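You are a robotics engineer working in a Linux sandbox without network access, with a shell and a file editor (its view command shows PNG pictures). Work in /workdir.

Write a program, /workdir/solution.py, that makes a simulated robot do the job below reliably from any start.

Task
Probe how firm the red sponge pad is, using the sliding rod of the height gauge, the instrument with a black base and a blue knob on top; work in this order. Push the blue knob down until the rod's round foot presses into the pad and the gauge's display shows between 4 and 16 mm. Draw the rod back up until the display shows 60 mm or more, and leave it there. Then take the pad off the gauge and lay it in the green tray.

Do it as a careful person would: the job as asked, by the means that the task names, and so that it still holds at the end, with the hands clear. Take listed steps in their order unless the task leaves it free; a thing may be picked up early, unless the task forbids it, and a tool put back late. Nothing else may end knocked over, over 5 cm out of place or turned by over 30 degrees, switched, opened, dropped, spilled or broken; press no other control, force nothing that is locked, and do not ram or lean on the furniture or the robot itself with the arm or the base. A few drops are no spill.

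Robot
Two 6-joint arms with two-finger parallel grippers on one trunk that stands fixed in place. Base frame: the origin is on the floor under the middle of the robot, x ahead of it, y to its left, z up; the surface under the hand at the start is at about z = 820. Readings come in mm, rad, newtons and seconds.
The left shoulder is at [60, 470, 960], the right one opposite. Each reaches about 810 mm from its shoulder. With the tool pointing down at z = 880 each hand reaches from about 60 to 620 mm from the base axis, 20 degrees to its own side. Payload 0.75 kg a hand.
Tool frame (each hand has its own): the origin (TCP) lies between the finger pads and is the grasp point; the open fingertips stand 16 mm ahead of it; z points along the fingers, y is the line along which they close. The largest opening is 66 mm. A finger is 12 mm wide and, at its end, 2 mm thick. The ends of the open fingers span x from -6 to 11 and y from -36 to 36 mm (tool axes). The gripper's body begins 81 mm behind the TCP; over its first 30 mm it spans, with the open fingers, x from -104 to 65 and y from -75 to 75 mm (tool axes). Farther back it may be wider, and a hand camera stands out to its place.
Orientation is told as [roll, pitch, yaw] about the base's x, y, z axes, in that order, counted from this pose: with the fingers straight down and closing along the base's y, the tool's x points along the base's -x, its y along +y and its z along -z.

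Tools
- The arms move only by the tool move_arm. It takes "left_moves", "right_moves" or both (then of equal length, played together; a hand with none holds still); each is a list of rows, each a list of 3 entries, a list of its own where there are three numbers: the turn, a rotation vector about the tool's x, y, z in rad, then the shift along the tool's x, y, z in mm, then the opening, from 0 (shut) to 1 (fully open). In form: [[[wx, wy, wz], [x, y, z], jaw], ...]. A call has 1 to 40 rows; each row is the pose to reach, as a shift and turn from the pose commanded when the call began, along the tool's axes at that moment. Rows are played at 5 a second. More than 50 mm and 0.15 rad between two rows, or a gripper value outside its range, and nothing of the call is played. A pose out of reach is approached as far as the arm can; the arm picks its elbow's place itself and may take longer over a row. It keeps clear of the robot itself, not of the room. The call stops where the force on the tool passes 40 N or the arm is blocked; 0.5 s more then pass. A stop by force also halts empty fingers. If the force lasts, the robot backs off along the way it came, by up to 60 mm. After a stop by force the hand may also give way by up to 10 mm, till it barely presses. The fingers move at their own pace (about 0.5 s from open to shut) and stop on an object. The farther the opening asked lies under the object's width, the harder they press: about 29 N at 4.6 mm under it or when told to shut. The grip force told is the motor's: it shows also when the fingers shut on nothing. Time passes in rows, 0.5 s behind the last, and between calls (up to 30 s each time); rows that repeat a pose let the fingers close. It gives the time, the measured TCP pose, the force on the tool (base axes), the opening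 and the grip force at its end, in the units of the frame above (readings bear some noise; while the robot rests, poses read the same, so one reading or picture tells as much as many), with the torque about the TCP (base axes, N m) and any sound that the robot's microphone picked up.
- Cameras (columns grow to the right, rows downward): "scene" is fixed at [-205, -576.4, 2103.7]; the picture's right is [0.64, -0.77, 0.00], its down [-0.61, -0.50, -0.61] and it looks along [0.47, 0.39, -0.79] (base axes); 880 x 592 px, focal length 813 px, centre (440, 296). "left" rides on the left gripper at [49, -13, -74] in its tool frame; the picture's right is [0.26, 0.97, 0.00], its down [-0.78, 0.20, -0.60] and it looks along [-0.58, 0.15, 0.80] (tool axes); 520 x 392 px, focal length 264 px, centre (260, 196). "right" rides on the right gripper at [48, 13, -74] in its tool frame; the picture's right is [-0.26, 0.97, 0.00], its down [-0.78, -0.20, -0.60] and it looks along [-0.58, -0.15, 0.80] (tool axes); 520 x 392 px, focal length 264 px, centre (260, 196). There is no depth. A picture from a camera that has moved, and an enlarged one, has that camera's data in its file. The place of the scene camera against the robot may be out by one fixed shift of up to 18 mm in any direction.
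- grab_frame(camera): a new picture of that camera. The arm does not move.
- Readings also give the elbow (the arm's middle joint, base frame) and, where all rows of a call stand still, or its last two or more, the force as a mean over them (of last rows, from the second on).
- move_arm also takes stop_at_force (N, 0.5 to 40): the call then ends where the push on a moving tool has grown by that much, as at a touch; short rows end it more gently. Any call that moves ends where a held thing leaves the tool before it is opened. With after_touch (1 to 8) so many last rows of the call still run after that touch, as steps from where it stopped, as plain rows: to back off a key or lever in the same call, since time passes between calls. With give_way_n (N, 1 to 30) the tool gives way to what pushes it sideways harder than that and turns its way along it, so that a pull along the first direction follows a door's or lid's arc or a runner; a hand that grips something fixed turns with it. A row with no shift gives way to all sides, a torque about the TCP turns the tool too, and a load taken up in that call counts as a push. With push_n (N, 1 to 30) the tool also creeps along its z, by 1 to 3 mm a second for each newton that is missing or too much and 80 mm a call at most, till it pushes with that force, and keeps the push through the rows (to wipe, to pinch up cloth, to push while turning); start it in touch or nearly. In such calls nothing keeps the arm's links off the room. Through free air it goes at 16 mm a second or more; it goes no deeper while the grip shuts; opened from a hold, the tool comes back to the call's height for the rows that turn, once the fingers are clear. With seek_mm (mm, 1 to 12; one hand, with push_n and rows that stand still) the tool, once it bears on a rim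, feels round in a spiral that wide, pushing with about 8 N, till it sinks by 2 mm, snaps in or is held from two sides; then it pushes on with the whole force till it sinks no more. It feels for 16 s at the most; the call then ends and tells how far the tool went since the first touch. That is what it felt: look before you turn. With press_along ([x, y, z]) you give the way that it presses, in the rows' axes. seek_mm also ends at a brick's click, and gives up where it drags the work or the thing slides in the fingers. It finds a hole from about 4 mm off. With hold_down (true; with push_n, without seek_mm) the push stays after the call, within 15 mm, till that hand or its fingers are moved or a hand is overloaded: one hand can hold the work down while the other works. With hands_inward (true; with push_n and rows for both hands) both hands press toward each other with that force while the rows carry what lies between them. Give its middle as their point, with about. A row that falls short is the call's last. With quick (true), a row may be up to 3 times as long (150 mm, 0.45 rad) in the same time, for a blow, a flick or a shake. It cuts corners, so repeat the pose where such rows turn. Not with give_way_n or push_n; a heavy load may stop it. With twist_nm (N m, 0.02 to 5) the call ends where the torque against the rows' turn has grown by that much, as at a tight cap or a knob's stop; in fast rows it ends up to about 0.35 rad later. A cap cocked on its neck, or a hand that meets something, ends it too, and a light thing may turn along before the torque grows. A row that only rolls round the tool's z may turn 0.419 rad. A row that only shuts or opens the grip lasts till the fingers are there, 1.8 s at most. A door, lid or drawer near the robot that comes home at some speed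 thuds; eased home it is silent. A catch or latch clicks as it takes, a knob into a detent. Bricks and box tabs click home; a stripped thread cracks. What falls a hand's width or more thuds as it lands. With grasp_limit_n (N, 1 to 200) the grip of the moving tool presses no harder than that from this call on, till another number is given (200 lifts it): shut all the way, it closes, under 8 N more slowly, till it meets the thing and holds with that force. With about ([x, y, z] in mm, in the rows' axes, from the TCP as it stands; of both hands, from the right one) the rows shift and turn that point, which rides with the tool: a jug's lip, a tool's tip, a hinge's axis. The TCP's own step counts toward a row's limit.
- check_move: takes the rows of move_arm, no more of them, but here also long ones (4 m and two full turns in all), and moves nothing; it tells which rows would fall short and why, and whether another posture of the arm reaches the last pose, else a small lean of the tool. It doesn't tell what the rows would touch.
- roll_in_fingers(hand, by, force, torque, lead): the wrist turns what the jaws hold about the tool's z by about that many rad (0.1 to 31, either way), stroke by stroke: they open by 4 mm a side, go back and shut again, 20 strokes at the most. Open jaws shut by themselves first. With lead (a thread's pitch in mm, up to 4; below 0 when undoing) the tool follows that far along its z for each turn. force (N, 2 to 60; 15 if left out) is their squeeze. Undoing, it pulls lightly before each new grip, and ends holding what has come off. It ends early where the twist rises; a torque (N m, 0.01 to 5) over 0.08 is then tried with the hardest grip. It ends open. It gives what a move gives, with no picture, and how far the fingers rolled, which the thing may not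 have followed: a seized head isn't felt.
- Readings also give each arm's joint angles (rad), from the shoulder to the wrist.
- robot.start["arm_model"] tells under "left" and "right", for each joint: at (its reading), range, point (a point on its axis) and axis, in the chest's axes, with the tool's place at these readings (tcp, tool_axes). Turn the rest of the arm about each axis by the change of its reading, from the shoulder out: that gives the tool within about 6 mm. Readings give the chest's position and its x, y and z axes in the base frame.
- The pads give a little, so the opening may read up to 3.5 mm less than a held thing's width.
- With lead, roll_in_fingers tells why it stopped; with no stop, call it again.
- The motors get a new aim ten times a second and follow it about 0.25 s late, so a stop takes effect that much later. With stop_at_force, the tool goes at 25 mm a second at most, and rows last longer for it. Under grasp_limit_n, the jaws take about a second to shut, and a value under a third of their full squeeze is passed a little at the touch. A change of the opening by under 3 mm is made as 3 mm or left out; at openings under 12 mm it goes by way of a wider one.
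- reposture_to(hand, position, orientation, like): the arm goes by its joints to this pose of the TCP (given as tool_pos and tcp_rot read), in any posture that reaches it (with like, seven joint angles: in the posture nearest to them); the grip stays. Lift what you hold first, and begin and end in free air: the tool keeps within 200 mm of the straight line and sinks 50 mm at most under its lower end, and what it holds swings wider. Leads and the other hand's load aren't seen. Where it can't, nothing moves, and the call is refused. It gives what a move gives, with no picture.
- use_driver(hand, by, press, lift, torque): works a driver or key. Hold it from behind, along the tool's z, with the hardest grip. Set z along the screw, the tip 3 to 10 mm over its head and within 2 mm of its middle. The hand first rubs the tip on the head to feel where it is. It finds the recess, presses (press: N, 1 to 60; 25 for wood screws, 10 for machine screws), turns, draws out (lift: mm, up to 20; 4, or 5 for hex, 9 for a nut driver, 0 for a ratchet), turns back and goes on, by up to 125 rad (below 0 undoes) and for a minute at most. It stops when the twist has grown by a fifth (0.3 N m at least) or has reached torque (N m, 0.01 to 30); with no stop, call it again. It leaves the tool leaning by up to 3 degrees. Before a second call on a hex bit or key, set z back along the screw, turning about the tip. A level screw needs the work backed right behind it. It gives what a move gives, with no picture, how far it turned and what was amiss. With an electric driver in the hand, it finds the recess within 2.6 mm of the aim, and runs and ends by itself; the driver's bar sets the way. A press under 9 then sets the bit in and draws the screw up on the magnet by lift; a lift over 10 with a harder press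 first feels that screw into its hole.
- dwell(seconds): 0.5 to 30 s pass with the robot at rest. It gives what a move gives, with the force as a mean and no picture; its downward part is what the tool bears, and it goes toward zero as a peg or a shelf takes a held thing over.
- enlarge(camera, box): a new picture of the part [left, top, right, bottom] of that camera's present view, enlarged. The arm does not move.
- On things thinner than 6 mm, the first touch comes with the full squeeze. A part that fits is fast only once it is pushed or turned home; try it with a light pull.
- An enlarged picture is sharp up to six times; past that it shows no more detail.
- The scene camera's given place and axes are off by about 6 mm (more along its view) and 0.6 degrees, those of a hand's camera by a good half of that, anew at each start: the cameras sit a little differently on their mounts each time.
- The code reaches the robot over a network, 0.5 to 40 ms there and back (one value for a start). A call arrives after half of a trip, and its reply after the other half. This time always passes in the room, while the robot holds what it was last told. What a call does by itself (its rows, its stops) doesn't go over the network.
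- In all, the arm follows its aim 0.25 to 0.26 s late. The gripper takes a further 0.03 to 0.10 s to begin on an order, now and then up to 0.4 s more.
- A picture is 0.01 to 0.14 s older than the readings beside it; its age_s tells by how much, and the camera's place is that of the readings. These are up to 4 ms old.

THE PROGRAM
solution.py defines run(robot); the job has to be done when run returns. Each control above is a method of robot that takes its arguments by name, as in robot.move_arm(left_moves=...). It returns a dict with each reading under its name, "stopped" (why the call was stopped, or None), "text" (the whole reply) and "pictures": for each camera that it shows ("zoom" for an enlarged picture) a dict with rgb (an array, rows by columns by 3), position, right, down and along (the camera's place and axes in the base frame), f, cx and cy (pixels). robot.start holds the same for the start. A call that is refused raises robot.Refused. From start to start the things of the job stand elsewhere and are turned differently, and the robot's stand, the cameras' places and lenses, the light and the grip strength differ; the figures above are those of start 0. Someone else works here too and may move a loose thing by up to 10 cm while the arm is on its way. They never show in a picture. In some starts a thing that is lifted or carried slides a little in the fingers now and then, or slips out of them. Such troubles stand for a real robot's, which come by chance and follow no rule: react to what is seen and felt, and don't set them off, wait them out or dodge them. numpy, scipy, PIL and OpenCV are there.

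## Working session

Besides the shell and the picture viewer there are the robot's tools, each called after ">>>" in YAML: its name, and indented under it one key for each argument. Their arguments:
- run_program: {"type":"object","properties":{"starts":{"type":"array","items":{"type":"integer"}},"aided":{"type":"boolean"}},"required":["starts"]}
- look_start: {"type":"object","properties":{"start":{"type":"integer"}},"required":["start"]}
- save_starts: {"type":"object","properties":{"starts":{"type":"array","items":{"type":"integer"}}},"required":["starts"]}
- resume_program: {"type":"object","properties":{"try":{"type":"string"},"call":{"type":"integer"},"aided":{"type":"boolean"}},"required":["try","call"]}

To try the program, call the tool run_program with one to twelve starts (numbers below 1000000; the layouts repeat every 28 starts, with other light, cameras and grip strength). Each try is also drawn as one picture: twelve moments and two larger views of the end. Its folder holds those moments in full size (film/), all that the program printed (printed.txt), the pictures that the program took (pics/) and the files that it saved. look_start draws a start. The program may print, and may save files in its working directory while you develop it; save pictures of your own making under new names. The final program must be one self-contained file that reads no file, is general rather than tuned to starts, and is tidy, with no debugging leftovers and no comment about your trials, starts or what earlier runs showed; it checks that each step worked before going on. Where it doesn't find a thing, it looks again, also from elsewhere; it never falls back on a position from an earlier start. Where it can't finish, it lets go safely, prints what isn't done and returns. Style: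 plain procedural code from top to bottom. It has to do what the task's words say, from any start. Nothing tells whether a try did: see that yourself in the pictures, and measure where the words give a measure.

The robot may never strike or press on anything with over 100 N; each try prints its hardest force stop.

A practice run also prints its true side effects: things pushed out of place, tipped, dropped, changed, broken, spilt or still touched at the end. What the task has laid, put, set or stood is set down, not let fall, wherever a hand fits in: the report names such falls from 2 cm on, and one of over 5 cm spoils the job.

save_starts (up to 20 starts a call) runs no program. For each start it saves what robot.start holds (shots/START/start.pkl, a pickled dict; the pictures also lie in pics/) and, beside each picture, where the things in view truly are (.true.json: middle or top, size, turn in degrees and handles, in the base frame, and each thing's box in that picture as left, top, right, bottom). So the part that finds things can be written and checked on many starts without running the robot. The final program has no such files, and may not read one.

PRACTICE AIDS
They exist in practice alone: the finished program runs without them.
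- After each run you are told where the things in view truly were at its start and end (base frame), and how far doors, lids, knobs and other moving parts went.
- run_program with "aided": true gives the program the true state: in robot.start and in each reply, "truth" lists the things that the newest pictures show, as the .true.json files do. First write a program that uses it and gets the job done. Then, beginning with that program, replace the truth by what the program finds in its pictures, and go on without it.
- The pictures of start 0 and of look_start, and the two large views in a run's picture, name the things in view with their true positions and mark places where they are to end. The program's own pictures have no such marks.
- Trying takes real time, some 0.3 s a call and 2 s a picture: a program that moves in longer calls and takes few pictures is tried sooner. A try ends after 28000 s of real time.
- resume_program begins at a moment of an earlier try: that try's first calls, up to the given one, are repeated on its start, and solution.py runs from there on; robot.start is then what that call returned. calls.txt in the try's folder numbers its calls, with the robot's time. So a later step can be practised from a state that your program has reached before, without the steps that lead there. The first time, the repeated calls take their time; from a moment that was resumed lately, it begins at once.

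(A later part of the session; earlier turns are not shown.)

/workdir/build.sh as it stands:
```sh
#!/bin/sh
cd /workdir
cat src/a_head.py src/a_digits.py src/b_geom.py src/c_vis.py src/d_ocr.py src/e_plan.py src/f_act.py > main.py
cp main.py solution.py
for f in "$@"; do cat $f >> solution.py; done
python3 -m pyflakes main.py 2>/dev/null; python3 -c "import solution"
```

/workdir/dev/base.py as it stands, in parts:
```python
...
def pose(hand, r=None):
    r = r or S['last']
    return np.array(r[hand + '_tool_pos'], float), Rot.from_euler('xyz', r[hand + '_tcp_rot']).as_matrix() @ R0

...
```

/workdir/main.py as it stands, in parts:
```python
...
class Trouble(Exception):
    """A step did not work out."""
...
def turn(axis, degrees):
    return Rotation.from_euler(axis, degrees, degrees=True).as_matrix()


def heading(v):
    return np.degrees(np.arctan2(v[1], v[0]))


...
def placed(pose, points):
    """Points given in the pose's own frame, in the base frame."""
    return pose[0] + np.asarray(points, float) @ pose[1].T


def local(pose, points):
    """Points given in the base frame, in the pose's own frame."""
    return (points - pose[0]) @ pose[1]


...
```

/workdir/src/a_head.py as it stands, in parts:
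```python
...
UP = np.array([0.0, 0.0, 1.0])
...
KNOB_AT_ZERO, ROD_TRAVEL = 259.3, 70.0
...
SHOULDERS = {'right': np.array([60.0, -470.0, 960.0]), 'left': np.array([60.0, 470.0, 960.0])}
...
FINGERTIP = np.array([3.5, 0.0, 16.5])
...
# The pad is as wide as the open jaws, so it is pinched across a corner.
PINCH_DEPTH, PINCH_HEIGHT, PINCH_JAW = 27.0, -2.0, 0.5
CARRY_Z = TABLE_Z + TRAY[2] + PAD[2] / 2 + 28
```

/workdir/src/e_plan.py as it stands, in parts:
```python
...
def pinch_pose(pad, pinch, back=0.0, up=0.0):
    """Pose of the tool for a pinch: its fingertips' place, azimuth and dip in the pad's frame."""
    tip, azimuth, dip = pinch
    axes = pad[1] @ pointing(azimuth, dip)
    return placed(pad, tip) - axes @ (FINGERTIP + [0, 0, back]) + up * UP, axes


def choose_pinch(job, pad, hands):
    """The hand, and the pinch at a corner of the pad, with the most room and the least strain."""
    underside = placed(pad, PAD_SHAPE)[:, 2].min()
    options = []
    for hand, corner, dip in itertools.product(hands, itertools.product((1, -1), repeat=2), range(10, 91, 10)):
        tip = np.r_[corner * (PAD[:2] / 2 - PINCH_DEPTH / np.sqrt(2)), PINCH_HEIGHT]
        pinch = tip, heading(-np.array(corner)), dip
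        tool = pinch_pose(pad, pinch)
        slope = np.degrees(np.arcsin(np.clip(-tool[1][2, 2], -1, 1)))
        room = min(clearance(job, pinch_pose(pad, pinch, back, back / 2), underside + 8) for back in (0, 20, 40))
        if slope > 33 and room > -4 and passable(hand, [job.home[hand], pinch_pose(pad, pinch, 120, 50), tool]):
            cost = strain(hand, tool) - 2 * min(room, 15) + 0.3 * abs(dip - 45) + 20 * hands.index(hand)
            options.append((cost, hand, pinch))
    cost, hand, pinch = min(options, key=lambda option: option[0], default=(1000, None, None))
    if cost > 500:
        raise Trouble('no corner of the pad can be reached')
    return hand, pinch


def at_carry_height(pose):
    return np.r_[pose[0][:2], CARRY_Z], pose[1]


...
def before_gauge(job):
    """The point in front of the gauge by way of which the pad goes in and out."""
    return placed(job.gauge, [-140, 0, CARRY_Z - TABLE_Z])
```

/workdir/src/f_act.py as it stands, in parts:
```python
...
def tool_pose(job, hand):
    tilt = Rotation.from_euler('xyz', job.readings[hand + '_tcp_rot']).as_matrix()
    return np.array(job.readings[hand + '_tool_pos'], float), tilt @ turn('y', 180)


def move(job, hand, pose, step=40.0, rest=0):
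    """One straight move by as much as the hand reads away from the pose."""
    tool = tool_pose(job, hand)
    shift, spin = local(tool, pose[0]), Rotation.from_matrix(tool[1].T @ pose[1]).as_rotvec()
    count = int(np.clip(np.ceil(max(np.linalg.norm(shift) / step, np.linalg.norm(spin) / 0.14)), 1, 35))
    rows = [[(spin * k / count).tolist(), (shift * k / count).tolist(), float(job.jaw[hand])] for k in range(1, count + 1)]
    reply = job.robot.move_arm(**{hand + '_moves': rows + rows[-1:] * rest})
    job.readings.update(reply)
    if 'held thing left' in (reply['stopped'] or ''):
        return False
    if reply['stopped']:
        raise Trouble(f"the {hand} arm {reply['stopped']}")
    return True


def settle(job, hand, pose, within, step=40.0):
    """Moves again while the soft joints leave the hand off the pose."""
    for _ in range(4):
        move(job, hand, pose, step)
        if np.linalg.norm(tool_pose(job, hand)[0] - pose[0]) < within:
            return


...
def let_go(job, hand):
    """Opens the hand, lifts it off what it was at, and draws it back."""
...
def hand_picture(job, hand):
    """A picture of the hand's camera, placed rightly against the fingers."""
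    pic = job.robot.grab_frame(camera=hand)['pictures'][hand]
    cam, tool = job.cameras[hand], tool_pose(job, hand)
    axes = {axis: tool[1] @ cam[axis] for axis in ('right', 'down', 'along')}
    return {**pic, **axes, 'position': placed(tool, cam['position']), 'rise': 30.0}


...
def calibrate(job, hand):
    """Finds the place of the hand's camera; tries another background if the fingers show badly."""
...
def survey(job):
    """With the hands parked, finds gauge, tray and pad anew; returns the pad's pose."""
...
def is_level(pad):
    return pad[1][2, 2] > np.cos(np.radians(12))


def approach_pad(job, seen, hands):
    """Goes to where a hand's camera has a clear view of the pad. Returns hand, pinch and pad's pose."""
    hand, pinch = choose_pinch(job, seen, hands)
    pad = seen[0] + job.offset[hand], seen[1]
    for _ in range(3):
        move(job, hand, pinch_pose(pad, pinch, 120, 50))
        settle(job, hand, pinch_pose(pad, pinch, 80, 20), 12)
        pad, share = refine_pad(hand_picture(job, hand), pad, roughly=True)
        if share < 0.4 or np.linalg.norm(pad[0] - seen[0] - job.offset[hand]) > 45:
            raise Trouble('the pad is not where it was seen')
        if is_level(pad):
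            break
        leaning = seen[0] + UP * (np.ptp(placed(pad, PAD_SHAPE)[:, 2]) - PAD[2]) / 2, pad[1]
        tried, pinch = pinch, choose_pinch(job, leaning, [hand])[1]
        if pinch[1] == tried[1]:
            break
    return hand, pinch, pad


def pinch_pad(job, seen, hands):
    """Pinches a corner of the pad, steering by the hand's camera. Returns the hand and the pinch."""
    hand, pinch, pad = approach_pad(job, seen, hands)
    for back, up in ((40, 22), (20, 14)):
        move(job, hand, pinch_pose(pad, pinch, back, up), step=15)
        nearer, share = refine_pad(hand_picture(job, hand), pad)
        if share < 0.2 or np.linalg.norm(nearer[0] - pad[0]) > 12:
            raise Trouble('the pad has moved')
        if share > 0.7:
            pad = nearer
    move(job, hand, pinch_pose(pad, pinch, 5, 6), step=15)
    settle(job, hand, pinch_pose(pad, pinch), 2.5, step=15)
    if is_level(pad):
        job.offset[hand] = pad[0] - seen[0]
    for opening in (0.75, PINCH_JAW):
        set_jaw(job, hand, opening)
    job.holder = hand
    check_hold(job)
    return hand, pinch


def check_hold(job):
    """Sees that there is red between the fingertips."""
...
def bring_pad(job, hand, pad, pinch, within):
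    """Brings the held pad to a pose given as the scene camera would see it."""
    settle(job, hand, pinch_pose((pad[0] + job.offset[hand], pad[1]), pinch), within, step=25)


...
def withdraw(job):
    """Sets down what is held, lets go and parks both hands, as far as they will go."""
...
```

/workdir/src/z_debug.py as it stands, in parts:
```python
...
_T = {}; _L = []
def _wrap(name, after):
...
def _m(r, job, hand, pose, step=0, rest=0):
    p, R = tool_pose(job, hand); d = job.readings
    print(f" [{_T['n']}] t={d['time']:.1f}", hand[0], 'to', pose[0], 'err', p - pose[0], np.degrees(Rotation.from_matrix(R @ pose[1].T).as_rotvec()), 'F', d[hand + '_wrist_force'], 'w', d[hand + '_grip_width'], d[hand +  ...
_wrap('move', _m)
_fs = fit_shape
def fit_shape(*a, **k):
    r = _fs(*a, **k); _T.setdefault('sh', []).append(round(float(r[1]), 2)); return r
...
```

```bash
cd /workdir && cat dev/x2.py; ls runs | tail -20; for s in 2 10 13 24; do echo == $s; grep -n -B8 -A3 "force\|N " runs/012_start$s/trace.txt | grep -v "^--" | cut -c1-260 | head -40; done
```

```text
def run(robot):
    global PINCH_DEPTH, PINCH_HEIGHT, PINCH_JAW
    job = SimpleNamespace(
        robot=robot, readings=dict(robot.start), cameras={}, gauge=None, tray=None,
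        jaw={hand: 1.0 for hand in SHOULDERS}, offset={hand: np.zeros(3) for hand in SHOULDERS},
        reading=ROD_TRAVEL, holder=None, laid=False)
    job.home = {hand: tool_pose(job, hand) for hand in SHOULDERS}
    for hand in SHOULDERS: calibrate(job, hand)
    rng = np.random.default_rng(int(robot.start['pictures']['scene']['rgb'].sum()))
    pad = survey(job)
    def state():
        hand_picture(job, 'right'); t = _T['scouring pad']; tip = placed(tool_pose(job, 'right'), FINGERTIP)
        d = np.array(t['centre']) - tip
        return f"F {job.readings['right_grasp_force']} w {job.readings['right_grip_width']} d {np.hypot(*d[:2]):.0f} dz {d[2]:.0f} span {np.ptp([c[2] for c in t['corners']])} [{_T['n']}]"
    for trial in range(5):
        PINCH_DEPTH, PINCH_HEIGHT, PINCH_JAW = rng.choice([27, 31]), rng.choice([-5, -2, 1]), rng.choice([.5, .38, .26, .14])
        try:
            hand, pinch = pinch_pad(job, pad, ['right'])
            o = [state()]
            level = turn('z', heading(pad[1][:, 0]))
            backward = level @ turn('z', pinch[1]) @ [-20, 0, 0]
            bring_pad(job, hand, at_carry_height((pad[0] + backward * (trial == 0), level)), pinch, 6)
            o += [state()]
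            spot = before_gauge(job) + [-30, -10, 0]
            bring_pad(job, hand, (spot, level), pinch, 20)
            a = tool_pose(job, hand)[1]
            rows = [[[0, 0, 0], (a.T @ np.array(v, float)).tolist(), float(PINCH_JAW)] for v in [(0, -45, 0), (0, 0, 0), (-45, 0, 0), (0, 0, 0), (0, 0, 48), (0, 0, 0)] * 2]
            job.readings.update(robot.move_arm(right_moves=rows))
            o += [state()]
            print(f'depth {PINCH_DEPTH} h {PINCH_HEIGHT} jaw {PINCH_JAW} dip {pinch[2]} |', ' | '.join(o))
            bring_pad(job, hand, (np.r_[spot[:2], 830], level), pinch, 5)
            job.holder = None
            let_go(job, hand)
        except Trouble as e:
            print(f'depth {PINCH_DEPTH} h {PINCH_HEIGHT} jaw {PINCH_JAW} TROUBLE', e); withdraw(job)
        pad = survey(job)
005_start1
006_start1
007_start1
008_start19
009_start1
009_start21
010_start1
010_start21
010_start7
011_start21
012_start1
012_start10
012_start13
012_start16
012_start2
012_start22
012_start23
012_start24
012_start3
012_start9
== 2
123- [113]   pad [ 365.3 -275.2  824.5] [-3.8  0.3  0.4] [-0.3 -2.2 -1.7] [0.9] TRUE [356.0, -281.0, 828.0] [829.0, 827.0, 829.0, 829.0]
124- [114] t=112.3 r to [ 326.6 -294.7  867.7] err [6.4 1.6 3.6] [ 0.3 -0.4 -0.2] F [1.0, -1.7, 6.6] w 66.1 0.1 j [  6.  25. -17.]  
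125- [115]   pad [ 363.  -275.2  825.4] [-2.3 -0.1  0.9] [ 0.2 -2.3 -1.4] [0.76] TRUE [356.0, -281.0, 828.0] [829.0, 827.0, 829.0, 829.0]
126- [116] t=113.2 r to [ 328.7 -291.7  846.4] err [1.8 0.1 1. ] [ 0.1 -0.6 -0.2] F [2.0, 0.3, 10.1] w 66.1 0.2 j [  9.  18. -20.]  
127- [117] t=114.0 r to [ 330.1 -290.5  835.7] err [0.9 1.3 5.1] [ 0.5 -0.5 -0.3] F [-8.0, -7.7, 22.6] w 66.1 0.0 j [ 10.  17. -21.]  
128- [118] t=115.0 r to [ 330.1 -290.5  835.7] err [2.5 2.4 4.2] [ 0.8 -0.8 -0.3] F [-9.9, -10.5, 29.7] w 66.1 0.0 j [ 11.  16. -22.]  
129- [119] t=115.7 r to [ 330.1 -290.5  835.7] err [2.4 2.5 4.1] [ 0.8 -0.8 -0.1] F [-9.6, -7.5, 34.7] w 66.1 0.0 j [ 11.  16. -22.]  
130- [120] t=116.4 r to [ 330.1 -290.5  835.7] err [2.3 2.2 3.9] [ 0.7 -0.6 -0.6] F [-10.9, -8.2, 36.2] w 66.1 0.5 j [ 11.  16. -21.]  
131: [121] t=117.2 r to [ 332.4 -288.3  839.6] err [-1.   2.8  2.6] [ 0.1 -0.1  0.4] F [-6.1, -2.7, 6.4] w 47.3 3.2 j [ 10.  17. -21.] stopped in row 1 (right hand): the force on the tool passed its limit at 40 N (the reading 
132:   !! move the right arm stopped in row 1 (right hand): the force on the tool passed its limit at 40 N (the readings are from after the stop); the commanded pose is now the measured one
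133:depth 27 h -5 jaw 0.26 TROUBLE the right arm stopped in row 1 (right hand): the force on the tool passed its limit at 40 N (the readings are from after the stop); the commanded pose is now the measured one
134- [122] t=118.7 r to [ 331.4 -285.5  842.2] err [ 1.4 -0.7  0.5] [ 0.2 -0.1 -0.1] F [-0.7, 0.1, 8.5] w 66.1 0.0 j [ 11.  17. -22.]  
135- [123] t=119.6 r to [ 332.8 -286.2  870.7] err [ -5.4  -2.9 -13.2] [-0.9  1.3  0.1] F [-0.3, 0.6, -10.3] w 66.1 0.1 j [  8.  22. -19.]  
136- [124] t=120.3 r to [ 332.8 -286.2  870.7] err [ 0.3 -0.7  0.6] [-0.4  0.1 -0.3] F [0.3, -0.5, -10.3] w 66.1 0.1 j [  7.  24. -17.]  
== 10
69- [61] t=67.1 r to [ 390.1 -299.6  891.5] err [-5.2 -0.7 -5.6] [-0.3  1.   0.5] F [-11.8, -3.6, 0.1] w 66.1 0.0 j [ 16.  40. -29.]  
70- [62]   pad [ 414.4 -258.9  822. ] [2.2 1.7 2.1] [ 3.2 -2.1 84.8] [0.71] TRUE [407.0, -264.0, 828.0] [829.0, 829.0, 829.0, 827.0]
71- [63] t=68.1 r to [ 394.9 -292.5  866.2] err [6.2 0.9 3.9] [ 0.3 -0.7 -0.2] F [3.5, -0.8, 6.6] w 66.1 0.0 j [ 17.  33. -29.]  
72- [64]   pad [ 413.3 -262.1  824.2] [-1.  -3.2  2.2] [ 4.4 -1.5 84.5] [0.62] TRUE [407.0, -264.0, 828.0] [829.0, 829.0, 829.0, 827.0]
73- [65] t=69.1 r to [ 398.1 -288.6  844. ] err [ 1.8 -0.9  2.7] [ 0.2 -0.6  0.1] F [3.2, -0.4, 9.0] w 66.1 0.1 j [ 19.  28. -31.]  
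74- [66] t=70.0 r to [ 399.2 -287.3  833.3] err [4.3 0.1 7.6] [ 0.5 -1.2 -0.3] F [-3.4, -5.9, 19.4] w 66.1 0.0 j [ 20.  26. -32.]  
75- [67] t=70.7 r to [ 399.2 -287.3  833.3] err [3.4 0.9 6.7] [ 0.6 -1.2  0.1] F [-1.3, -5.9, 28.0] w 66.1 0.5 j [ 20.  26. -32.]  
76- [68] t=71.5 r to [ 399.2 -287.3  833.3] err [ 3.3 -0.   5.5] [ 0.2 -1.  -0.3] F [-13.4, -12.6, 31.3] w 66.1 0.5 j [ 19.  26. -31.]  
77: [69] t=72.5 r to [ 399.2 -287.3  833.3] err [ 4.  -0.2  7.6] [ 0.4 -1.3  0.4] F [1.2, 0.2, 6.8] w 66.1 0.0 j [ 20.  27. -33.] stopped in row 1 (right hand): the force on the tool passed its limit at 40 N (the reading 
78:   !! move the right arm stopped in row 1 (right hand): the force on the tool passed its limit at 40 N (the readings are from after the stop); the commanded pose is now the measured one
79:depth 31 h -5 jaw 0.14 TROUBLE the right arm stopped in row 1 (right hand): the force on the tool passed its limit at 40 N (the readings are from after the stop); the commanded pose is now the measured one
80- [70] t=73.4 r to [ 403.2 -287.5  868.9] err [ -5.2  -2.1 -12.1] [-0.6  1.6  0. ] F [-1.7, -1.6, -9.7] w 66.1 0.1 j [ 17.  32. -29.]  
81- [71] t=74.2 r to [ 403.2 -287.5  868.9] err [-0.5 -0.3  0.1] [-0.4 -0.1 -0.1] F [-2.2, -1.4, -9.1] w 66.1 0.2 j [ 16.  32. -28.]  
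82- [72] t=75.3 r to [ 379.5 -314.5  962.6] err [-0.5  1.6 -0.6] [ 0.3 -0.2  0.3] F [-1.3, 0.3, -9.1] w 66.1 0.1 j [ 12.  49. -25.]  
92- [78] t=81.6 r to [ 389.1 -298.5  891. ] err [-6.2 -0.5 -5.6] [-0.4  1.1  0.6] F [-11.8, -3.8, -0.5] w 66.1 0.0 j [ 16.  39. -29.]  
93- [79]   pad [ 414.  -258.1  821.7] [2.4 1.4 2.1] [ 3.3 -2.  84.8] [0.68] TRUE [406.0, -263.0, 828.0] [829.0, 829.0, 829.0, 827.0]
94- [80] t=82.6 r to [ 392.9 -293.3  864.1] err [ 1.3 -1.1  1.3] [-0.  -0.1 -0.4] F [-10.6, -5.4, 2.1] w 66.1 0.0 j [ 17.  34. -29.]  
95- [81]   pad [ 413.8 -259.2  823.3] [2.2 0.2 3.6] [ 3.4 -1.5 84.6] [0.6] TRUE [406.0, -263.0, 828.0] [829.0, 829.0, 829.0, 827.0]
96- [82] t=83.7 r to [ 395.9 -289.3  841.9] err [2.4 0.3 3. ] [ 0.2 -0.1 -0.1] F [-9.3, -7.1, 6.7] w 66.1 0.0 j [ 19.  30. -32.]  
97- [83] t=84.6 r to [ 396.8 -288.   831.2] err [8.1 2.3 9.6] [ 0.8 -1.9 -0.1] F [-4.7, -5.7, 21.2] w 66.1 0.1 j [ 21.  27. -33.]  
98- [84] t=85.3 r to [ 396.8 -288.   831.2] err [7.2 2.4 9.2] [ 0.6 -1.8  0.1] F [-1.2, -3.7, 26.8] w 66.1 0.1 j [ 20.  27. -33.]  
99- [85] t=86.1 r to [ 396.8 -288.   831.2] err [6.  2.1 8.2] [ 0.5 -1.7  0.4] F [2.9, -1.4, 35.8] w 66.1 0.1 j [ 21.  27. -34.]  
100: [86] t=87.1 r to [ 396.8 -288.   831.2] err [ 7.   1.6 10.2] [ 0.6 -2.   0.4] F [0.6, 0.3, 7.4] w 66.1 0.1 j [ 21.  27. -34.] stopped in row 1 (right hand): the force on the tool passed its limit at 41 N (the reading 
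101:   !! move the right arm stopped in row 1 (right hand): the force on the tool passed its limit at 41 N (the readings are from after the stop); the commanded pose is now the measured one
102:depth 31 h -5 jaw 0.14 TROUBLE the right arm stopped in row 1 (right hand): the force on the tool passed its limit at 41 N (the readings are from after the stop); the commanded pose is now the measured one
103- [87] t=88.0 r to [ 403.8 -286.4  869.4] err [ -5.7  -2.5 -12.2] [-0.6  1.6 -0.3] F [-1.3, -0.3, -9.3] w 66.1 0.1 j [ 18.  32. -30.]  
104- [88] t=89.0 r to [ 403.8 -286.4  869.4] err [-0.2 -0.6  0. ] [-0.3  0.2  0.2] F [-1.1, -0.4, -7.9] w 66.1 0.1 j [ 17.  33. -30.]  
105- [89] t=90.1 r to [ 381.1 -314.3  962.9] err [-0.6  2.6 -0.2] [ 0.5 -0.3  0.1] F [-1.4, -0.1, -9.0] w 66.1 0.1 j [ 14.  50. -27.]  
114- [94]   pad [ 413.2 -256.8  819. ] [-2.3  2.8 -1.4] [ 4.5 -2.  84.7] [0.79, 0.79, 0.78, 0.79, 0.78, 0.79] TRUE [408.0, -261.0, 828.0] [829.0, 829.0, 829.0, 827.0]
115- [95] t=96.5 r to [ 387.5 -298.1  890.7] err [-6.1 -0.2 -6.7] [-0.2  0.9  0.6] F [-12.2, -4.4, 0.6] w 66.1 0.0 j [ 16.  38. -28.]  
116- [96]   pad [ 415.6 -255.2  821.2] [2.4 1.6 2.2] [ 3.  -1.9 84.3] [0.64] TRUE [408.0, -261.0, 828.0] [829.0, 829.0, 829.0, 827.0]
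117- [97] t=97.5 r to [ 391.3 -292.9  863.7] err [ 0.9 -1.6  0.4] [ 0.1  0.  -0.2] F [-10.7, -5.5, 1.6] w 66.1 0.0 j [ 17.  34. -29.]  
118- [98]   pad [ 412.9 -256.9  823.6] [-0.3 -0.1  4.7] [ 0.8 -0.5 83.6] [0.47] TRUE [408.0, -261.0, 828.0] [829.0, 829.0, 829.0, 827.0]
119- [99] t=98.6 r to [ 394.2 -289.1  841.5] err [2.6 0.7 3.5] [ 0.  -0.4 -0.3] F [-7.3, -4.7, 5.6] w 66.1 0.0 j [ 18.  30. -30.]  
120- [100] t=99.3 r to [ 395.2 -287.8  830.8] err [6.  2.  8.6] [ 0.7 -1.3 -0.2] F [-6.1, -4.9, 20.8] w 66.1 0.1 j [ 21.  28. -32.]  
121- [101] t=100.1 r to [ 395.2 -287.8  830.8] err [6.1 1.9 8.4] [ 0.6 -1.4 -0.2] F [-2.2, -4.7, 30.0] w 66.1 0.1 j [ 20.  28. -32.]  
122: [102] t=101.1 r to [ 395.2 -287.8  830.8] err [6.3 2.  8.4] [ 0.7 -1.7 -0. ] F [2.3, 1.8, 3.4] w 66.1 0.0 j [ 20.  27. -32.] stopped in row 1 (right hand): the force on the tool passed its limit at 43 N (the reading 
123:   !! move the right arm stopped in row 1 (right hand): the force on the tool passed its limit at 43 N (the readings are from after the stop); the commanded pose is now the measured one
124:depth 27 h -5 jaw 0.14 TROUBLE the right arm stopped in row 1 (right hand): the force on the tool passed its limit at 43 N (the readings are from after the stop); the commanded pose is now the measured one
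125- [103] t=102.0 r to [ 401.5 -285.8  867.2] err [-4.2 -1.9 -9.9] [-0.5  1.4  0.1] F [-1.4, -1.4, -9.9] w 66.1 0.1 j [ 17.  32. -29.]  
== 13
118- [108] t=111.0 r to [ 313.9 -253.5  928.4] err [ 0.2 -0.8  1.2] [-0.3 -0.1  0.1] F [1.6, -0.5, 5.8] w 66.0 0.0 j [-2. 41.  3.]  
119- [109]   pad [ 359.2 -212.8  811.3] [  4.2  -6.3 -10.2] [ 5.3  0.4 84.9] [0.82, 0.82, 0.83, 0.81, 0.82, 0.82] TRUE [353.0, -208.0, 828.0] [829.0, 829.0, 829.0, 827.0]
120- [110] t=112.5 r to [ 334.5 -252.2  885. ] err [-6.3 -0.5 -5.1] [-0.3  0.7  0.2] F [-10.0, -5.8, 2.2] w 66.0 0.1 j [ 8. 36. -8.]  
121- [111]   pad [ 358.6 -207.4  816.7] [-0.6  5.4  5.4] [ 3.8  0.7 84.8] [0.67] TRUE [353.0, -208.0, 828.0] [829.0, 829.0, 829.0, 827.0]
122- [112] t=113.5 r to [ 338.  -247.8  857.8] err [ 0.2 -0.3  0.8] [-0.2  0.2  0.3] F [-10.1, -5.5, 2.9] w 66.0 0.1 j [  8.  32. -10.]  
123- [113]   pad [ 358.8 -207.1  818.7] [-0.4  5.7  7.4] [ 2.7  1.  85. ] [0.43] TRUE [353.0, -208.0, 828.0] [829.0, 829.0, 829.0, 827.0]
124- [114] t=114.5 r to [ 340.6 -244.4  835.4] err [6.  2.9 4.7] [ 1.  -0.9 -0.2] F [1.1, 0.6, 9.6] w 66.0 0.1 j [ 10.  27. -11.]  
125- [115] t=115.4 r to [ 341.5 -243.3  824.6] err [ 5.5  1.7 13.2] [ 0.9 -1.3 -0.5] F [-9.3, -11.2, 36.1] w 66.0 0.0 j [ 10.  26. -11.]  
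126: [116] t=116.2 r to [ 341.5 -243.3  824.6] err [ 5.1  1.6 13.1] [ 1.  -1.6 -0.7] F [-4.2, -3.3, -1.6] w 66.0 0.1 j [  9.  25. -10.] stopped in row 1 (right hand): the force on the tool passed its limit at 63 N (the reading 
127:   !! move the right arm stopped in row 1 (right hand): the force on the tool passed its limit at 63 N (the readings are from after the stop); the commanded pose is now the measured one
128:depth 27 h -5 jaw 0.38 TROUBLE the right arm stopped in row 1 (right hand): the force on the tool passed its limit at 63 N (the readings are from after the stop); the commanded pose is now the measured one
129- [117] t=117.2 r to [ 346.6 -241.7  865.7] err [-2.4 -1.9 -9.9] [-1.   1.2  0.3] F [0.1, -0.1, -10.8] w 66.0 0.0 j [ 8. 31. -9.]  
130- [118] t=117.9 r to [ 346.6 -241.7  865.7] err [-0.7  0.1 -0.2] [0.  0.2 0.2] F [3.1, 3.4, -7.4] w 66.0 0.1 j [ 8. 31. -9.]  
131- [119] t=119.0 r to [ 325.5 -265.2  960.5] err [-0.3 -0.2 -1.3] [ 0.5 -0.5  0. ] F [1.4, 1.3, -8.5] w 66.0 0.0 j [ 6. 49. -7.]  
== 24
96- [87] t=87.2 r to [ 321.5 -258.1  892.1] err [-4.4 -0.5 -2.3] [0.1 0.4 0.4] F [-4.2, -1.8, 5.2] w 65.9 0.0 j [ 14.  35. -24.]  
97- [88]   pad [ 338.9 -217.   823.2] [-0.8 -0.6  2. ] [ 2.  -1.5 92.8] [0.73] TRUE [332.0, -224.0, 828.0] [827.0, 829.0, 829.0, 829.0]
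98- [89] t=88.2 r to [ 323.6 -252.6  867.4] err [2.5 0.7 1.9] [ 0.3 -0.   0.1] F [2.3, -0.8, 6.3] w 65.9 0.0 j [ 14.  29. -23.]  
99- [90]   pad [ 337.8 -216.6  824.3] [-1.1  0.4  1.1] [ 2.1 -1.3 92.8] [0.65] TRUE [332.0, -224.0, 828.0] [827.0, 829.0, 829.0, 829.0]
100- [91] t=89.5 r to [ 326.5 -248.5  845.3] err [ 0.9 -0.4  1. ] [-0.1 -0.2 -0.2] F [-0.3, -2.5, 7.0] w 65.9 0.4 j [ 15.  24. -23.]  
101- [92] t=90.2 r to [ 327.5 -247.1  834.6] err [3.7 1.6 6.5] [ 0.7 -1.1 -0.5] F [-0.7, -2.9, 22.2] w 65.9 0.1 j [ 16.  22. -25.]  
102- [93] t=90.9 r to [ 327.5 -247.1  834.6] err [2.7 1.7 4.9] [ 0.7 -0.8 -0.1] F [-5.8, -9.3, 26.6] w 65.9 0.2 j [ 17.  22. -26.]  
103- [94] t=91.6 r to [ 327.5 -247.1  834.6] err [2.4 1.5 4.6] [ 0.4 -1.   0.3] F [-10.8, -14.2, 29.6] w 65.9 0.1 j [ 16.  22. -26.]  
104: [95] t=92.8 r to [ 327.5 -247.1  834.6] err [2.5 1.4 5.2] [ 0.5 -0.9  0.2] F [-6.1, -3.8, 4.1] w 65.9 0.2 j [ 17.  22. -26.] stopped in row 1 (right hand): the force on the tool passed its limit at 40 N (the reading 
105:   !! move the right arm stopped in row 1 (right hand): the force on the tool passed its limit at 40 N (the readings are from after the stop); the commanded pose is now the measured one
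106:depth 31 h -5 jaw 0.38 TROUBLE the right arm stopped in row 1 (right hand): the force on the tool passed its limit at 40 N (the readings are from after the stop); the commanded pose is now the measured one
107- [96] t=93.7 r to [ 330.  -245.7  867.8] err [-4.4 -3.4 -9.9] [-1.   1.3  0.2] F [-1.7, -0.1, -12.6] w 65.9 0.1 j [ 13.  28. -23.]  
108- [97] t=94.4 r to [ 330.  -245.7  867.8] err [-1.6 -1.3 -0.9] [-0.1  0.1  0.1] F [-0.9, 0.8, -9.3] w 65.9 0.1 j [ 13.  28. -23.]  
109- [98] t=95.5 r to [ 307.5 -275.6  960.4] err [ 0.1  1.1 -0.2] [ 0.6 -0.2 -0.1] F [-0.4, 1.1, -9.9] w 65.9 0.0 j [ 10.  47. -19.]  
```

```bash
cd /workdir && head -20 runs/012_start23/trace.txt | cut -c1-250; cat dev/pics.py; python3 - <<'E'
import pickle
L=pickle.load(open('runs/012_start23/log.pkl','rb'))
print([(l[0],l[1]) for l in L][:10])
E
```

```text
   cam right [ 46.8  13.4 -74.3] 1.0
   cam left [ 46.7 -11.2 -68.9] 0.8333333333333334
 [1]   gauge (array([ 521.8, -186.8,  820. ]), np.float64(-1.6))
 [1]   find green (array([370.8, 233.8, 840. ]), np.float64(38.5)) 0.99
 [1]   find red (array([ 509.6, -187.8,  848. ]), np.float64(89.7)) 0.8
 [1]   find red (array([ 502.9, -184. ,  868. ]), np.float64(89.7)) 0.79
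   pinch ('right', (array([-27.6,  11.6,  -2. ]), np.float64(-45.0), 40))
 [2] t=3.4 r to [ 418.4 -283.4 1006.4] err [ 1.5 -1.2  5.1] [-0.3 -0.5  0.1] F [1.8, -2.0, 6.8] w 65.9 0.0 j [ 50.  27. -65.]  
 [3] t=4.3 r to [ 440.2 -261.9  950.7] err [-0.9  1.1  0.8] [ 0.1 -0.2  0.4] F [1.5, -2.2, 4.5] w 65.9 0.1 j [ 75.  19. -91.]  
 [4]   pad [ 521.  -225.5  873.7] [ 18.1 -41.5   5.7] [-2.   0.7 88.5] [0.84, 0.84, 0.84, 0.84, 0.84, 0.84] TRUE [513.0, -210.0, 868.0] [867.0, 869.0, 869.0, 869.0]
depth 31 h -2 jaw 0.26 TROUBLE the pad is not where it was seen
 [5] t=5.5 r to [ 439.3 -260.8  979.5] err [ -1.8  -1.4 -20.7] [-0.7  2.3 -0.7] F [0.5, 0.6, -8.2] w 65.9 0.0 j [ 62.  21. -76.]  
 [6] t=6.4 r to [ 439.3 -260.8  979.5] err [-0.7 -0.4 -0.1] [-0.2 -0.   0.1] F [0.4, 1.7, -6.3] w 65.9 0.0 j [ 60.  21. -75.]  
 [7] t=7.5 r to [ 384.2 -315.5 1043.4] err [4.  2.2 8. ] [ 0.8 -1.3  0.2] F [11.1, 4.8, 1.1] w 65.9 0.1 j [ 45.  36. -62.]  
 [8] t=9.8 r to [ 300.4 -470.  1158.4] err [-7.  -0.1  2.8] [ 0.6 -0.8  0.6] F [-9.2, 0.8, -10.1] w 65.9 0.0 j [  1. 109.  -1.]  
 [9]   gauge (array([ 521.8, -186.8,  820. ]), np.float64(-1.6))
 [9]   find green (array([370.8, 233.8, 840. ]), np.float64(38.5)) 0.99
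 [9]   find red (array([ 509.7, -187.8,  848. ]), np.float64(89.8)) 0.8
 [9]   find red (array([ 502.9, -184. ,  868. ]), np.float64(89.8)) 0.78
   pinch ('right', (array([-27.6,  11.6,  -2. ]), np.float64(-45.0), 40))
import pickle,sys,numpy as np,cv2
def tiles(run,ns):
    L=pickle.load(open(f'/workdir/runs/{run}/log.pkl','rb'))
    out=[]
    for name,n,a,k,r,t in L:
        if name=='hand_picture' and n in ns:
            im=np.ascontiguousarray(np.uint8(255*(r['rgb'][::-1,::-1]/255.)**.7))
            cv2.putText(im,f'{run} {n}',(4,14),0,.5,(255,255,0)); out.append(im)
    return out
if __name__=='__main__':
    T=[]
    for spec in sys.argv[2:]:
        run,ns=spec.split(':'); T+=tiles(run,eval('['+ns+']'))
    c=int(sys.argv[1])
    while len(T)%c: T.append(0*T[0])
    M=np.vstack([np.hstack(T[i:i+c]) for i in range(0,len(T),c)])
    s=min(1,1900/M.shape[1]); cv2.imwrite('/tmp/m.png',cv2.resize(M[...,::-1],None,fx=s,fy=s,interpolation=cv2.INTER_AREA))
[('hand_picture', 4), ('refine_pad', 4), ('hand_picture', 12), ('refine_pad', 12), ('hand_picture', 20), ('refine_pad', 20), ('hand_picture', 28), ('refine_pad', 28), ('hand_picture', 36), ('refine_pad', 36)]
```

```bash
cd /workdir && grep -n "pad \|find red\|pinch\|TROUBLE\|depth" runs/012_start9/trace.txt | cut -c1-250 | sed -n 1,60p
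```

```text
5: [1]   find red (array([ 527.7, -225.5,  848. ]), np.float64(89.6)) 0.77
6: [1]   find red (array([ 522.7, -222.8,  868. ]), np.float64(89.9)) 0.76
7:   pinch ('right', (array([-27.6,  11.6,  -2. ]), np.float64(-45.0), 40))
10: [4]   pad [ 503.8 -213.3  856.1] [-19.    9.5 -11.9] [-2.4  5.9 93.7] [1.0, 1.0, 1.0, 1.0, 1.0, 1.0] TRUE [513.0, -210.0, 868.0] [867.0, 869.0, 869.0, 869.0]
12: [6]   pad [ 503.1 -208.9  859.8] [-0.6  4.4  3.7] [-2.5  5.9 94.3] [1.0] TRUE [513.0, -210.0, 868.0] [867.0, 869.0, 869.0, 869.0]
14: [8]   pad [ 502.7 -208.4  860.1] [-0.4  0.5  0.3] [-2.2  5.9 94.2] [0.93] TRUE [513.0, -210.0, 868.0] [867.0, 869.0, 869.0, 869.0]
25:depth 31 h -2 jaw 0.14 dip 40 | F 12.3 w 12.0 d 31 dz 7 span 10.0 [14] | F 0.1 w 10.1 d 44 dz -24 span 56.0 [19] | F 0.0 w 10.1 d 112 dz -39 span 59.0 [22]
34: [29]   find red (array([ 462.2, -228.3,  848. ]), np.float64(146.9)) 0.88
35: [29]   find red (array([ 466.7, -230.9,  828. ]), np.float64(146.9)) 0.91
36:   pinch ('right', (array([30.4, 14.4, -5. ]), np.float64(-135.0), 40))
39: [32]   pad [ 449.5 -188.1  859.1] [ 2.9 28.4 39. ] [-13.8  34.6 154.8] [0.85, 0.85, 0.84, 0.36, 0.35, 0.85] TRUE [452.0, -214.0, 860.0] [890.0, 848.0, 831.0, 872.0]
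40:depth 27 h -5 jaw 0.38 TROUBLE the pad is not where it was seen
47: [37]   find red (array([ 462.1, -228.3,  848. ]), np.float64(146.9)) 0.89
48: [37]   find red (array([ 466.5, -230.7,  828. ]), np.float64(147.0)) 0.9
49:   pinch ('right', (array([27.6, 11.6, -5. ]), np.float64(-135.0), 40))
52: [40]   pad [ 449.3 -188.9  859.2] [ 2.8 27.4 39.2] [-14.1  34.9 154.5] [0.85, 0.85, 0.85, 0.36, 0.35, 0.85] TRUE [452.0, -214.0, 860.0] [890.0, 848.0, 831.0, 872.0]
53:depth 31 h -5 jaw 0.38 TROUBLE the pad is not where it was seen
60: [45]   find red (array([ 462.2, -228.3,  848. ]), np.float64(146.8)) 0.88
61: [45]   find red (array([ 466.7, -230.9,  828. ]), np.float64(146.9)) 0.9
62:   pinch ('right', (array([30.4, 14.4, -2. ]), np.float64(-135.0), 40))
65: [48]   pad [ 449.1 -188.2  859.4] [ 2.5 28.2 39.3] [-13.8  34.7 154.8] [0.88, 0.88, 0.88, 0.39, 0.4, 0.88] TRUE [452.0, -214.0, 860.0] [890.0, 848.0, 831.0, 872.0]
66:depth 27 h -2 jaw 0.14 TROUBLE the pad is not where it was seen
73: [53]   find red (array([ 462.2, -228.3,  848. ]), np.float64(146.8)) 0.89
74: [53]   find red (array([ 466.6, -230.8,  828. ]), np.float64(146.9)) 0.91
75:   pinch ('right', (array([30.4, 14.4, -2. ]), np.float64(-135.0), 40))
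78: [56]   pad [ 449.5 -188.2  859.8] [ 2.9 28.2 39.7] [-14.   34.8 154.5] [0.87, 0.87, 0.87, 0.38, 0.39, 0.87] TRUE [452.0, -214.0, 860.0] [890.0, 848.0, 831.0, 872.0]
79:depth 27 h -2 jaw 0.38 TROUBLE the pad is not where it was seen
86: [61]   find red (array([ 462.2, -228.3,  848. ]), np.float64(146.9)) 0.89
87: [61]   find red (array([ 466.5, -230.8,  828. ]), np.float64(147.0)) 0.9
```

```bash
cd /workdir && python3 - <<'E'
import re
p='src/f_act.py'; s=open(p).read()
old=s[s.index('def move(job'):s.index('def settle(')]
new='''def play(job, hand, rows, **options):
    """One call of move_arm. A stop is trouble, unless it only doubts a hold that is still there."""
    reply = job.robot.move_arm(**{hand + '_moves': rows}, **options)
    job.readings.update(reply)
    if 'held thing left' not in (reply['stopped'] or 'held thing left'):
        raise Trouble(f"the {hand} arm {reply['stopped']}")
    if reply['stopped'] and job.holder == hand:
        check_hold(job)


def move(job, hand, pose, step=40.0, rest=0):
    """One straight move by as much as the hand reads away from the pose."""
    tool = tool_pose(job, hand)
    shift, spin = local(tool, pose[0]), Rotation.from_matrix(tool[1].T @ pose[1]).as_rotvec()
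    count = int(np.clip(np.ceil(max(np.linalg.norm(shift) / step, np.linalg.norm(spin) / 0.14)), 1, 35))
    rows = [[(spin * k / count).tolist(), (shift * k / count).tolist(), job.jaw[hand]] for k in range(1, count + 1)]
    play(job, hand, rows + rows[-1:] * rest)


def touch_down(job, hand):
    """Lowers the hand till it bears lightly on what is just under it."""
    down = -UP @ tool_pose(job, hand)[1]
    play(job, hand, [[[0, 0, 0], [0, 0, 0], job.jaw[hand]]] * TOUCH_ROWS, push_n=TOUCH_N, press_along=down.tolist())


'''
s=s.replace(old,new)
s=s.replace('''    move(job, hand, pinch_pose(pad, pinch, 5, 6), step=15)
    settle(job, hand, pinch_pose(pad, pinch), 2.5, step=15)
    if is_level(pad):
        job.offset[hand] = pad[0] - seen[0]
''','''    move(job, hand, pinch_pose(pad, pinch, 4, 10), step=15)
    move(job, hand, pinch_pose(pad, pinch, 0, 7), step=15)
    touch_down(job, hand)
    job.touch = tool_pose(job, hand)[0] - pinch_pose(pad, pinch)[0], pad, job.readings['text']
    if is_level(pad):
        job.offset[hand] = pad[0] - seen[0]
''')
s=s.replace("> 45:\n            raise Trouble('the pad is not where","> 70:\n            raise Trouble('the pad is not where")
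open(p,'w').write(s)
p='src/a_head.py'; s=open(p).read()
s=s.replace("27.0, -2.0, 0.5\n","27.0, -4.5, 0.5\nPINCH_DIPS = range(10, 91, 10)\nTOUCH_ROWS, TOUCH_N = 6, 3\n")
open(p,'w').write(s)
p='src/e_plan.py'; s=open(p).read()
s=s.replace("repeat=2), range(10, 91, 10))","repeat=2), PINCH_DIPS)")
open(p,'w').write(s)
p='src/z_debug.py'; s=open(p).read()
s=s.replace("_wrap('move', _m)\n","""_wrap('move', _m)
_wrap('touch_down', lambda r, job, hand: (print('   touch'), _m(r, job, hand, tool_pose(job, hand))))
""")
open(p,'w').write(s)
E
cat > dev/x3.py <<'E'
def run(robot):
    global PINCH_DEPTH, PINCH_JAW, PINCH_DIPS, TOUCH_N
    job = SimpleNamespace(
        robot=robot, readings=dict(robot.start), cameras={}, gauge=None, tray=None,
        jaw={hand: 1.0 for hand in SHOULDERS}, offset={hand: np.zeros(3) for hand in SHOULDERS},
        reading=ROD_TRAVEL, holder=None, laid=False)
    job.home = {hand: tool_pose(job, hand) for hand in SHOULDERS}
    for hand in SHOULDERS: calibrate(job, hand)
    rng = np.random.default_rng(int(robot.start['pictures']['scene']['rgb'].sum()))
    pad = survey(job)
    def state():
        hand_picture(job, 'right'); t = _T['scouring pad']; tip = placed(tool_pose(job, 'right'), FINGERTIP)
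        d = np.array(t['centre']) - tip
        return f"F {job.readings['right_grasp_force']} d {np.hypot(*d[:2]):.0f} dz {d[2]:.0f} span {np.ptp([c[2] for c in t['corners']])} [{_T['n']}]"
    for trial in range(NTRIAL):
        PINCH_DEPTH, PINCH_JAW, TOUCH_N = rng.choice([22, 25, 28]), float(rng.choice([.5, .42, .34])), int(rng.choice([2, 4]))
        try:
            for dip in rng.permutation([36, 45, 55, 65, 75]):
                PINCH_DIPS = [dip]
                try: choose_pinch(job, pad, ['right']); break
                except Trouble: pass
            hand, pinch = pinch_pad(job, pad, ['right'])
            if trial == 0: print('  ' + job.touch[2].replace('\n', '\n  '))
            o = [state()]
            level = turn('z', heading(pad[1][:, 0]))
            backward = level @ turn('z', pinch[1]) @ [-20, 0, 0]
            bring_pad(job, hand, at_carry_height((pad[0] + backward * (trial == 0), level)), pinch, 6)
            o += [state()]
            spot = before_gauge(job) + [-20, 10, 0]
            bring_pad(job, hand, (spot, level), pinch, 20)
            a = tool_pose(job, hand)[1]
            rows = [[[0, 0, 0], (a.T @ np.array(v, float)).tolist(), float(PINCH_JAW)] for v in [(0, -45, 0), (0, 0, 0), (-45, 0, 0), (0, 0, 0), (0, 0, 48), (0, 0, 0)] * 2]
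            job.readings.update(robot.move_arm(right_moves=rows))
            o += [state()]
            print(f' R depth {PINCH_DEPTH} jaw {PINCH_JAW} dip {pinch[2]} N {TOUCH_N} touch {job.touch[0].round(1)} |', ' | '.join(o))
            bring_pad(job, hand, (np.r_[spot[:2], 840], level), pinch, 8)
            touch_down(job, hand)
            print(' S', state())
            job.holder = None
            let_go(job, hand)
        except Trouble as e:
            print(f'R depth {PINCH_DEPTH} jaw {PINCH_JAW} TROUBLE', str(e)[:80]); withdraw(job)
        pad = survey(job)
NTRIAL = 2
E
cat dev/x3.py src/z_debug.py > /tmp/x.py; ./build.sh /tmp/x.py
```

```text
(no output)
```

>>> run_program:
  starts: [13,23]
  aided: true

```text
start 13: the program ran to its end; ended at 63 s after 59 calls; force stops 0; side effects: none; picture: runs/013_start13/film.png
truly, at the start (base frame, mm): gauge plunger middle [533.0, -210.0, 1026.0], slid to 1.3 (shut 0.0, open 70.0); scouring pad middle [513.0, -210.0, 868.0]; green tray top [332.0, 153.0, 823.0], turned -7.0 degrees
truly, at the end (base frame, mm): gauge plunger middle [533.0, -210.0, 1026.0], slid to 1.5 (shut 0.0, open 70.0); scouring pad middle [340.0, -210.0, 828.0]; green tray top [332.0, 153.0, 823.0], turned -7.0 degrees
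truly, parts that move: gauge plunger slides from 0 (shut) to 70 (open) mm: 1.3 at the start, 1.3 to 1.5 on the way, 1.5 at the end; round table index button slides from 0 (shut) to 4 (open) mm: -0 at the start, -0 to -0 on the way, -0 at the end; upper bench drawer slides from 0 (shut) to 360 (open) mm: 0 at the start, 0 to 0 on the way, 0 at the end

start 23: the program ran to its end; ended at 60 s after 59 calls; force stops 0; side effects: none; picture: runs/013_start23/film.png
truly, at the start (base frame, mm): gauge plunger middle [533.0, -210.0, 1026.0], slid to 1.3 (shut 0.0, open 70.0); scouring pad middle [513.0, -210.0, 868.0]; green tray top [378.0, 205.0, 823.0], turned 39.0 degrees; green tray middle [378.0, 205.0, 840.0], turned 39.0 degrees
truly, at the end (base frame, mm): gauge plunger middle [533.0, -210.0, 1026.0], slid to 1.5 (shut 0.0, open 70.0); scouring pad middle [326.0, -189.0, 828.0]; green tray top [378.0, 205.0, 823.0], turned 39.0 degrees; green tray middle [378.0, 205.0, 840.0], turned 39.0 degrees
truly, parts that move: gauge plunger slides from 0 (shut) to 70 (open) mm: 1.3 at the start, 1.3 to 1.5 on the way, 1.5 at the end; round table index button slides from 0 (shut) to 4 (open) mm: -0 at the start, -0 to -0 on the way, -0 at the end; upper bench drawer slides from 0 (shut) to 360 (open) mm: 0 at the start, 0 to 0 on the way, 0 at the end
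```

```bash
cd /workdir && sed -n 7,62p runs/013_start13/trace.txt | cut -c1-250; grep "^ [RS] " runs/013_start*/trace.txt | cut -c1-250
```

```text
   pinch ('right', (array([-29.7,  13.7,  -4.5]), np.float64(-45.0), np.int64(45)))
   pinch ('right', (array([-29.7,  13.7,  -4.5]), np.float64(-45.0), np.int64(45)))
 [2] t=2.7 r to [ 435.  -310.8 1012.5] err [-1.6 -1.6  6.3] [-0.5 -0.4 -0.1] F [1.1, -1.6, 6.6] w 66.0 0.0 j [ 40.  36. -59.]  
 [3] t=3.6 r to [ 454.8 -290.7  954.2] err [1.7 0.7 1.5] [ 0.  -0.3  0. ] F [2.1, -0.8, 5.0] w 66.0 0.1 j [ 54.  26. -74.]  
 [4]   pad [ 510.5 -201.   863.4] [-4.  13.  -4.6] [ 1.1 -0.4 92.6] [0.99, 0.99, 0.99, 0.99, 0.99, 0.99] TRUE [513.0, -210.0, 868.0] [867.0, 869.0, 869.0, 869.0]
 [5] t=5.1 r to [ 473.6 -259.3  923.6] err [-3.4 -0.4 -7. ] [ 0.3  0.9 -0.2] F [-10.7, -5.5, 3.6] w 66.0 0.0 j [ 63.  24. -81.]  
 [6]   pad [ 512.9 -201.2  868. ] [ 2.5 -0.2  4.6] [ 0.7 -0.8 92.6] [0.92] TRUE [513.0, -210.0, 868.0] [867.0, 869.0, 869.0, 869.0]
 [7] t=6.0 r to [ 485.1 -249.   905.5] err [-0.3 -0.3 -0.1] [ 0.  -0.   0.3] F [-10.6, -5.1, 4.2] w 66.0 0.1 j [ 68.  22. -87.]  
 [8]   pad [ 513.9 -201.3  868.9] [ 1.  -0.1  0.9] [ 0.5 -1.  92.6] [0.86] TRUE [513.0, -210.0, 868.0] [867.0, 869.0, 869.0, 869.0]
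 [9] t=7.0 r to [ 493.6 -240.7  890.8] err [ 1.2 -0.5 -0.3] [-0.3  0.2  0.1] F [-10.8, -6.0, 4.2] w 66.0 0.0 j [ 72.  21. -91.]  
 [10] t=7.7 r to [ 495.5 -238.5  885. ] err [2.6 0.3 2.3] [ 0.3 -0.6 -0.3] F [-4.6, -3.4, 4.8] w 66.0 0.1 j [ 77.  20. -95.]  
   touch
 [11] t=9.4 r to [ 501.6 -236.2  880.9] err [0. 0. 0.] [0. 0. 0.] F [-0.1, -2.4, 8.9] w 66.0 0.0 j [  83.   20. -102.]  
 [12] t=11.5 r to [ 501.6 -236.2  880.9] err [-0.2  0.  -0.1] [-0.1  0.1 -0.1] F [-5.3, -3.2, 8.7] w 48.1 1.4 j [  83.   20. -101.]  
 [13] t=13.1 r to [ 501.4 -236.2  880.8] err [-0.2 -0.1 -0.4] [-0.2  0.2  0. ] F [-1.8, -0.5, -0.6] w 22.1 5.8 j [  82.   20. -100.] stopped in row 1 (right hand): the held thing left the tool; the commanded pose is now the 
 [14]   hold right offset [-0.5 12.7  0.9] TRUE [514.0, -210.0, 872.0] [865.0, 873.0, 873.0, 865.0]
  time: 9.4
  left_tool_pos: [300.1, 470.6, 1158.1]
  left_tcp_rot: [0.0, 0.007, 0.0]
  left_wrist_force: [-0.1, -0.7, -0.1]
  left_mean force: [0.55, -0.6, 0.41]
  left_torque: [0.06, 0.02, -0.01]
  left_grip_width: 66.0
  left_grasp_force: 0.2
  left_joint angles: [-0.002, -0.337, 0.0, 1.587, 0.0, 1.901, -0.002]
  left_elbow: [17.0, 470.2, 1263.0]
  right_tool_pos: [501.6, -236.2, 880.9]
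  right_tcp_rot: [0.023, -0.82, 0.803]
  right_wrist_force: [-0.1, -2.4, 8.9]
  right_mean force: [-2.06, -2.76, 7.23]
  right_torque: [0.26, 0.17, 0.28]
  right_grip_width: 66.0
  right_grasp_force: 0.0
  right_joint angles: [0.351, 0.319, 0.0, 2.023, 1.456, 0.347, -1.772]
  right_elbow: [200.8, -417.9, 1226.0]
  right joints allow a turn about the tool's z of: [4.887, -1.222]
  chest position: [-0.1, 0.1, 960.0]
  chest axes: [[1.0, 0.0, 0.0001], [0.0, 1.0, 0.0], [-0.0001, 0.0, 1.0]]
 [16] t=14.1 r to [ 480.  -251.9  906.5] err [ 1.5  1.9 -7.8] [-0.1  0.6  0.6] F [13.6, 4.4, -7.0] w 21.4 3.4 j [ 70.  19. -87.]  
 [17] t=14.8 r to [ 480.  -251.9  906.5] err [-0.6 -1.2  0.3] [-0.   0.2 -0.3] F [14.8, 3.8, -6.6] w 21.4 4.1 j [ 68.  19. -85.]  
 [19] t=16.4 r to [ 358.3 -227.4  906.5] err [1.4 0.3 1.9] [-0.3 -0.6  0.2] F [12.6, 5.9, -2.0] w 20.9 2.6 j [  95.    7. -102.]  
 R depth 28 jaw 0.34 dip 45 N 4 touch [6.1 2.3 2.9] | F 5.8 d 20 dz 5 span 8.0 [15] | F 4.1 d 22 dz -12 span 19.0 [18] | F 2.8 d 16 dz -26 span 61.0 [21]
 [22] t=25.0 r to [ 358.3 -227.4  850.5] err [2.3 0.4 0.2] [ 0.3 -0.2 -0.8] F [0.8, 1.9, 8.5] w 21.2 2.8 j [ 156.   16. -163.]  
   touch
 [23] t=26.7 r to [ 361.4 -227.   848.5] err [0. 0. 0.] [0. 0. 0.] F [-0.6, 0.2, 12.5] w 21.2 2.7 j [ 158.   17. -165.]  
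 S F 2.7 d 23 dz -6 span 5.0 [24]
 [25] t=28.3 r to [ 361.4 -227.   848.5] err [-0.9 -0.4 -2.4] [-0.3  0.2  0.2] F [-0.4, 0.7, 3.8] w 65.8 0.5 j [ 157.   17. -164.]  
 [26] t=29.2 r to [ 360.5 -227.4  874.1] err [ -5.   -3.5 -15.8] [-1.1  2.1 -0.3] F [1.0, -2.0, -8.7] w 65.5 0.0 j [ 144.   11. -151.]  
 [27] t=30.2 r to [ 360.5 -227.4  874.1] err [-1.3 -0.3  0.7] [-0.2 -0.1  0.5] F [2.0, -1.0, -7.9] w 65.5 0.0 j [ 142.   11. -149.]  
 [28] t=31.5 r to [ 308.8 -277.6  945.3] err [2.8 1.6 5.5] [ 1.4 -0.7 -0.2] F [8.8, 9.6, -1.6] w 65.5 0.0 j [ 45.  14. -54.]  
 [29] t=33.8 r to [ 300.3 -469.6 1158.6] err [-5.7  0.1  2.3] [ 0.3 -1.1  0.4] F [-7.9, 1.1, -10.8] w 65.5 0.1 j [  0. 109.  -1.]  
 [30]   gauge (array([ 538.6, -212.2,  820. ]), np.float64(0.5))
 [30]   find green (array([327.1, 151.7, 840. ]), np.float64(173.2)) 1.0
 [30]   find red (array([ 365.3, -192.3,  848. ]), np.float64(92.2)) 1.0
 [30]   find red (array([ 368. , -198.9,  828. ]), np.float64(92.0)) 1.0
   pinch None
runs/013_start13/trace.txt: R depth 28 jaw 0.34 dip 45 N 4 touch [6.1 2.3 2.9] | F 5.8 d 20 dz 5 span 8.0 [15] | F 4.1 d 22 dz -12 span 19.0 [18] | F 2.8 d 16 dz -26 span 61.0 [21]
runs/013_start13/trace.txt: S F 2.7 d 23 dz -6 span 5.0 [24]
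runs/013_start13/trace.txt: R depth 28 jaw 0.5 dip 75 N 4 touch [0.4 1.4 6.1] | F 3.9 d 34 dz 5 span 5.0 [44] | F 0.1 d 12 dz -58 span 2.0 [47] | F 0.0 d 21 dz -75 span 2.0 [50]
runs/013_start13/trace.txt: S F 0.7 d 20 dz -1 span 3.0 [53]
runs/013_start23/trace.txt: R depth 28 jaw 0.42 dip 36 N 4 touch [ 3.2  2.2 -0.6] | F 3.0 d 50 dz 6 span 5.0 [15] | F 2.2 d 50 dz -10 span 15.0 [18] | F 1.9 d 50 dz -10 span 31.0 [21]
runs/013_start23/trace.txt: S F 1.9 d 53 dz 7 span 6.0 [24]
runs/013_start23/trace.txt: R depth 25 jaw 0.42 dip 55 N 2 touch [1.7 1.4 4.1] | F 3.2 d 42 dz 2 span 11.0 [44] | F 0.2 d 31 dz -37 span 55.0 [47] | F 0.6 d 21 dz -44 span 12.0 [50]
runs/013_start23/trace.txt: S F 0.1 d 53 dz -5 span 7.0 [53]
```

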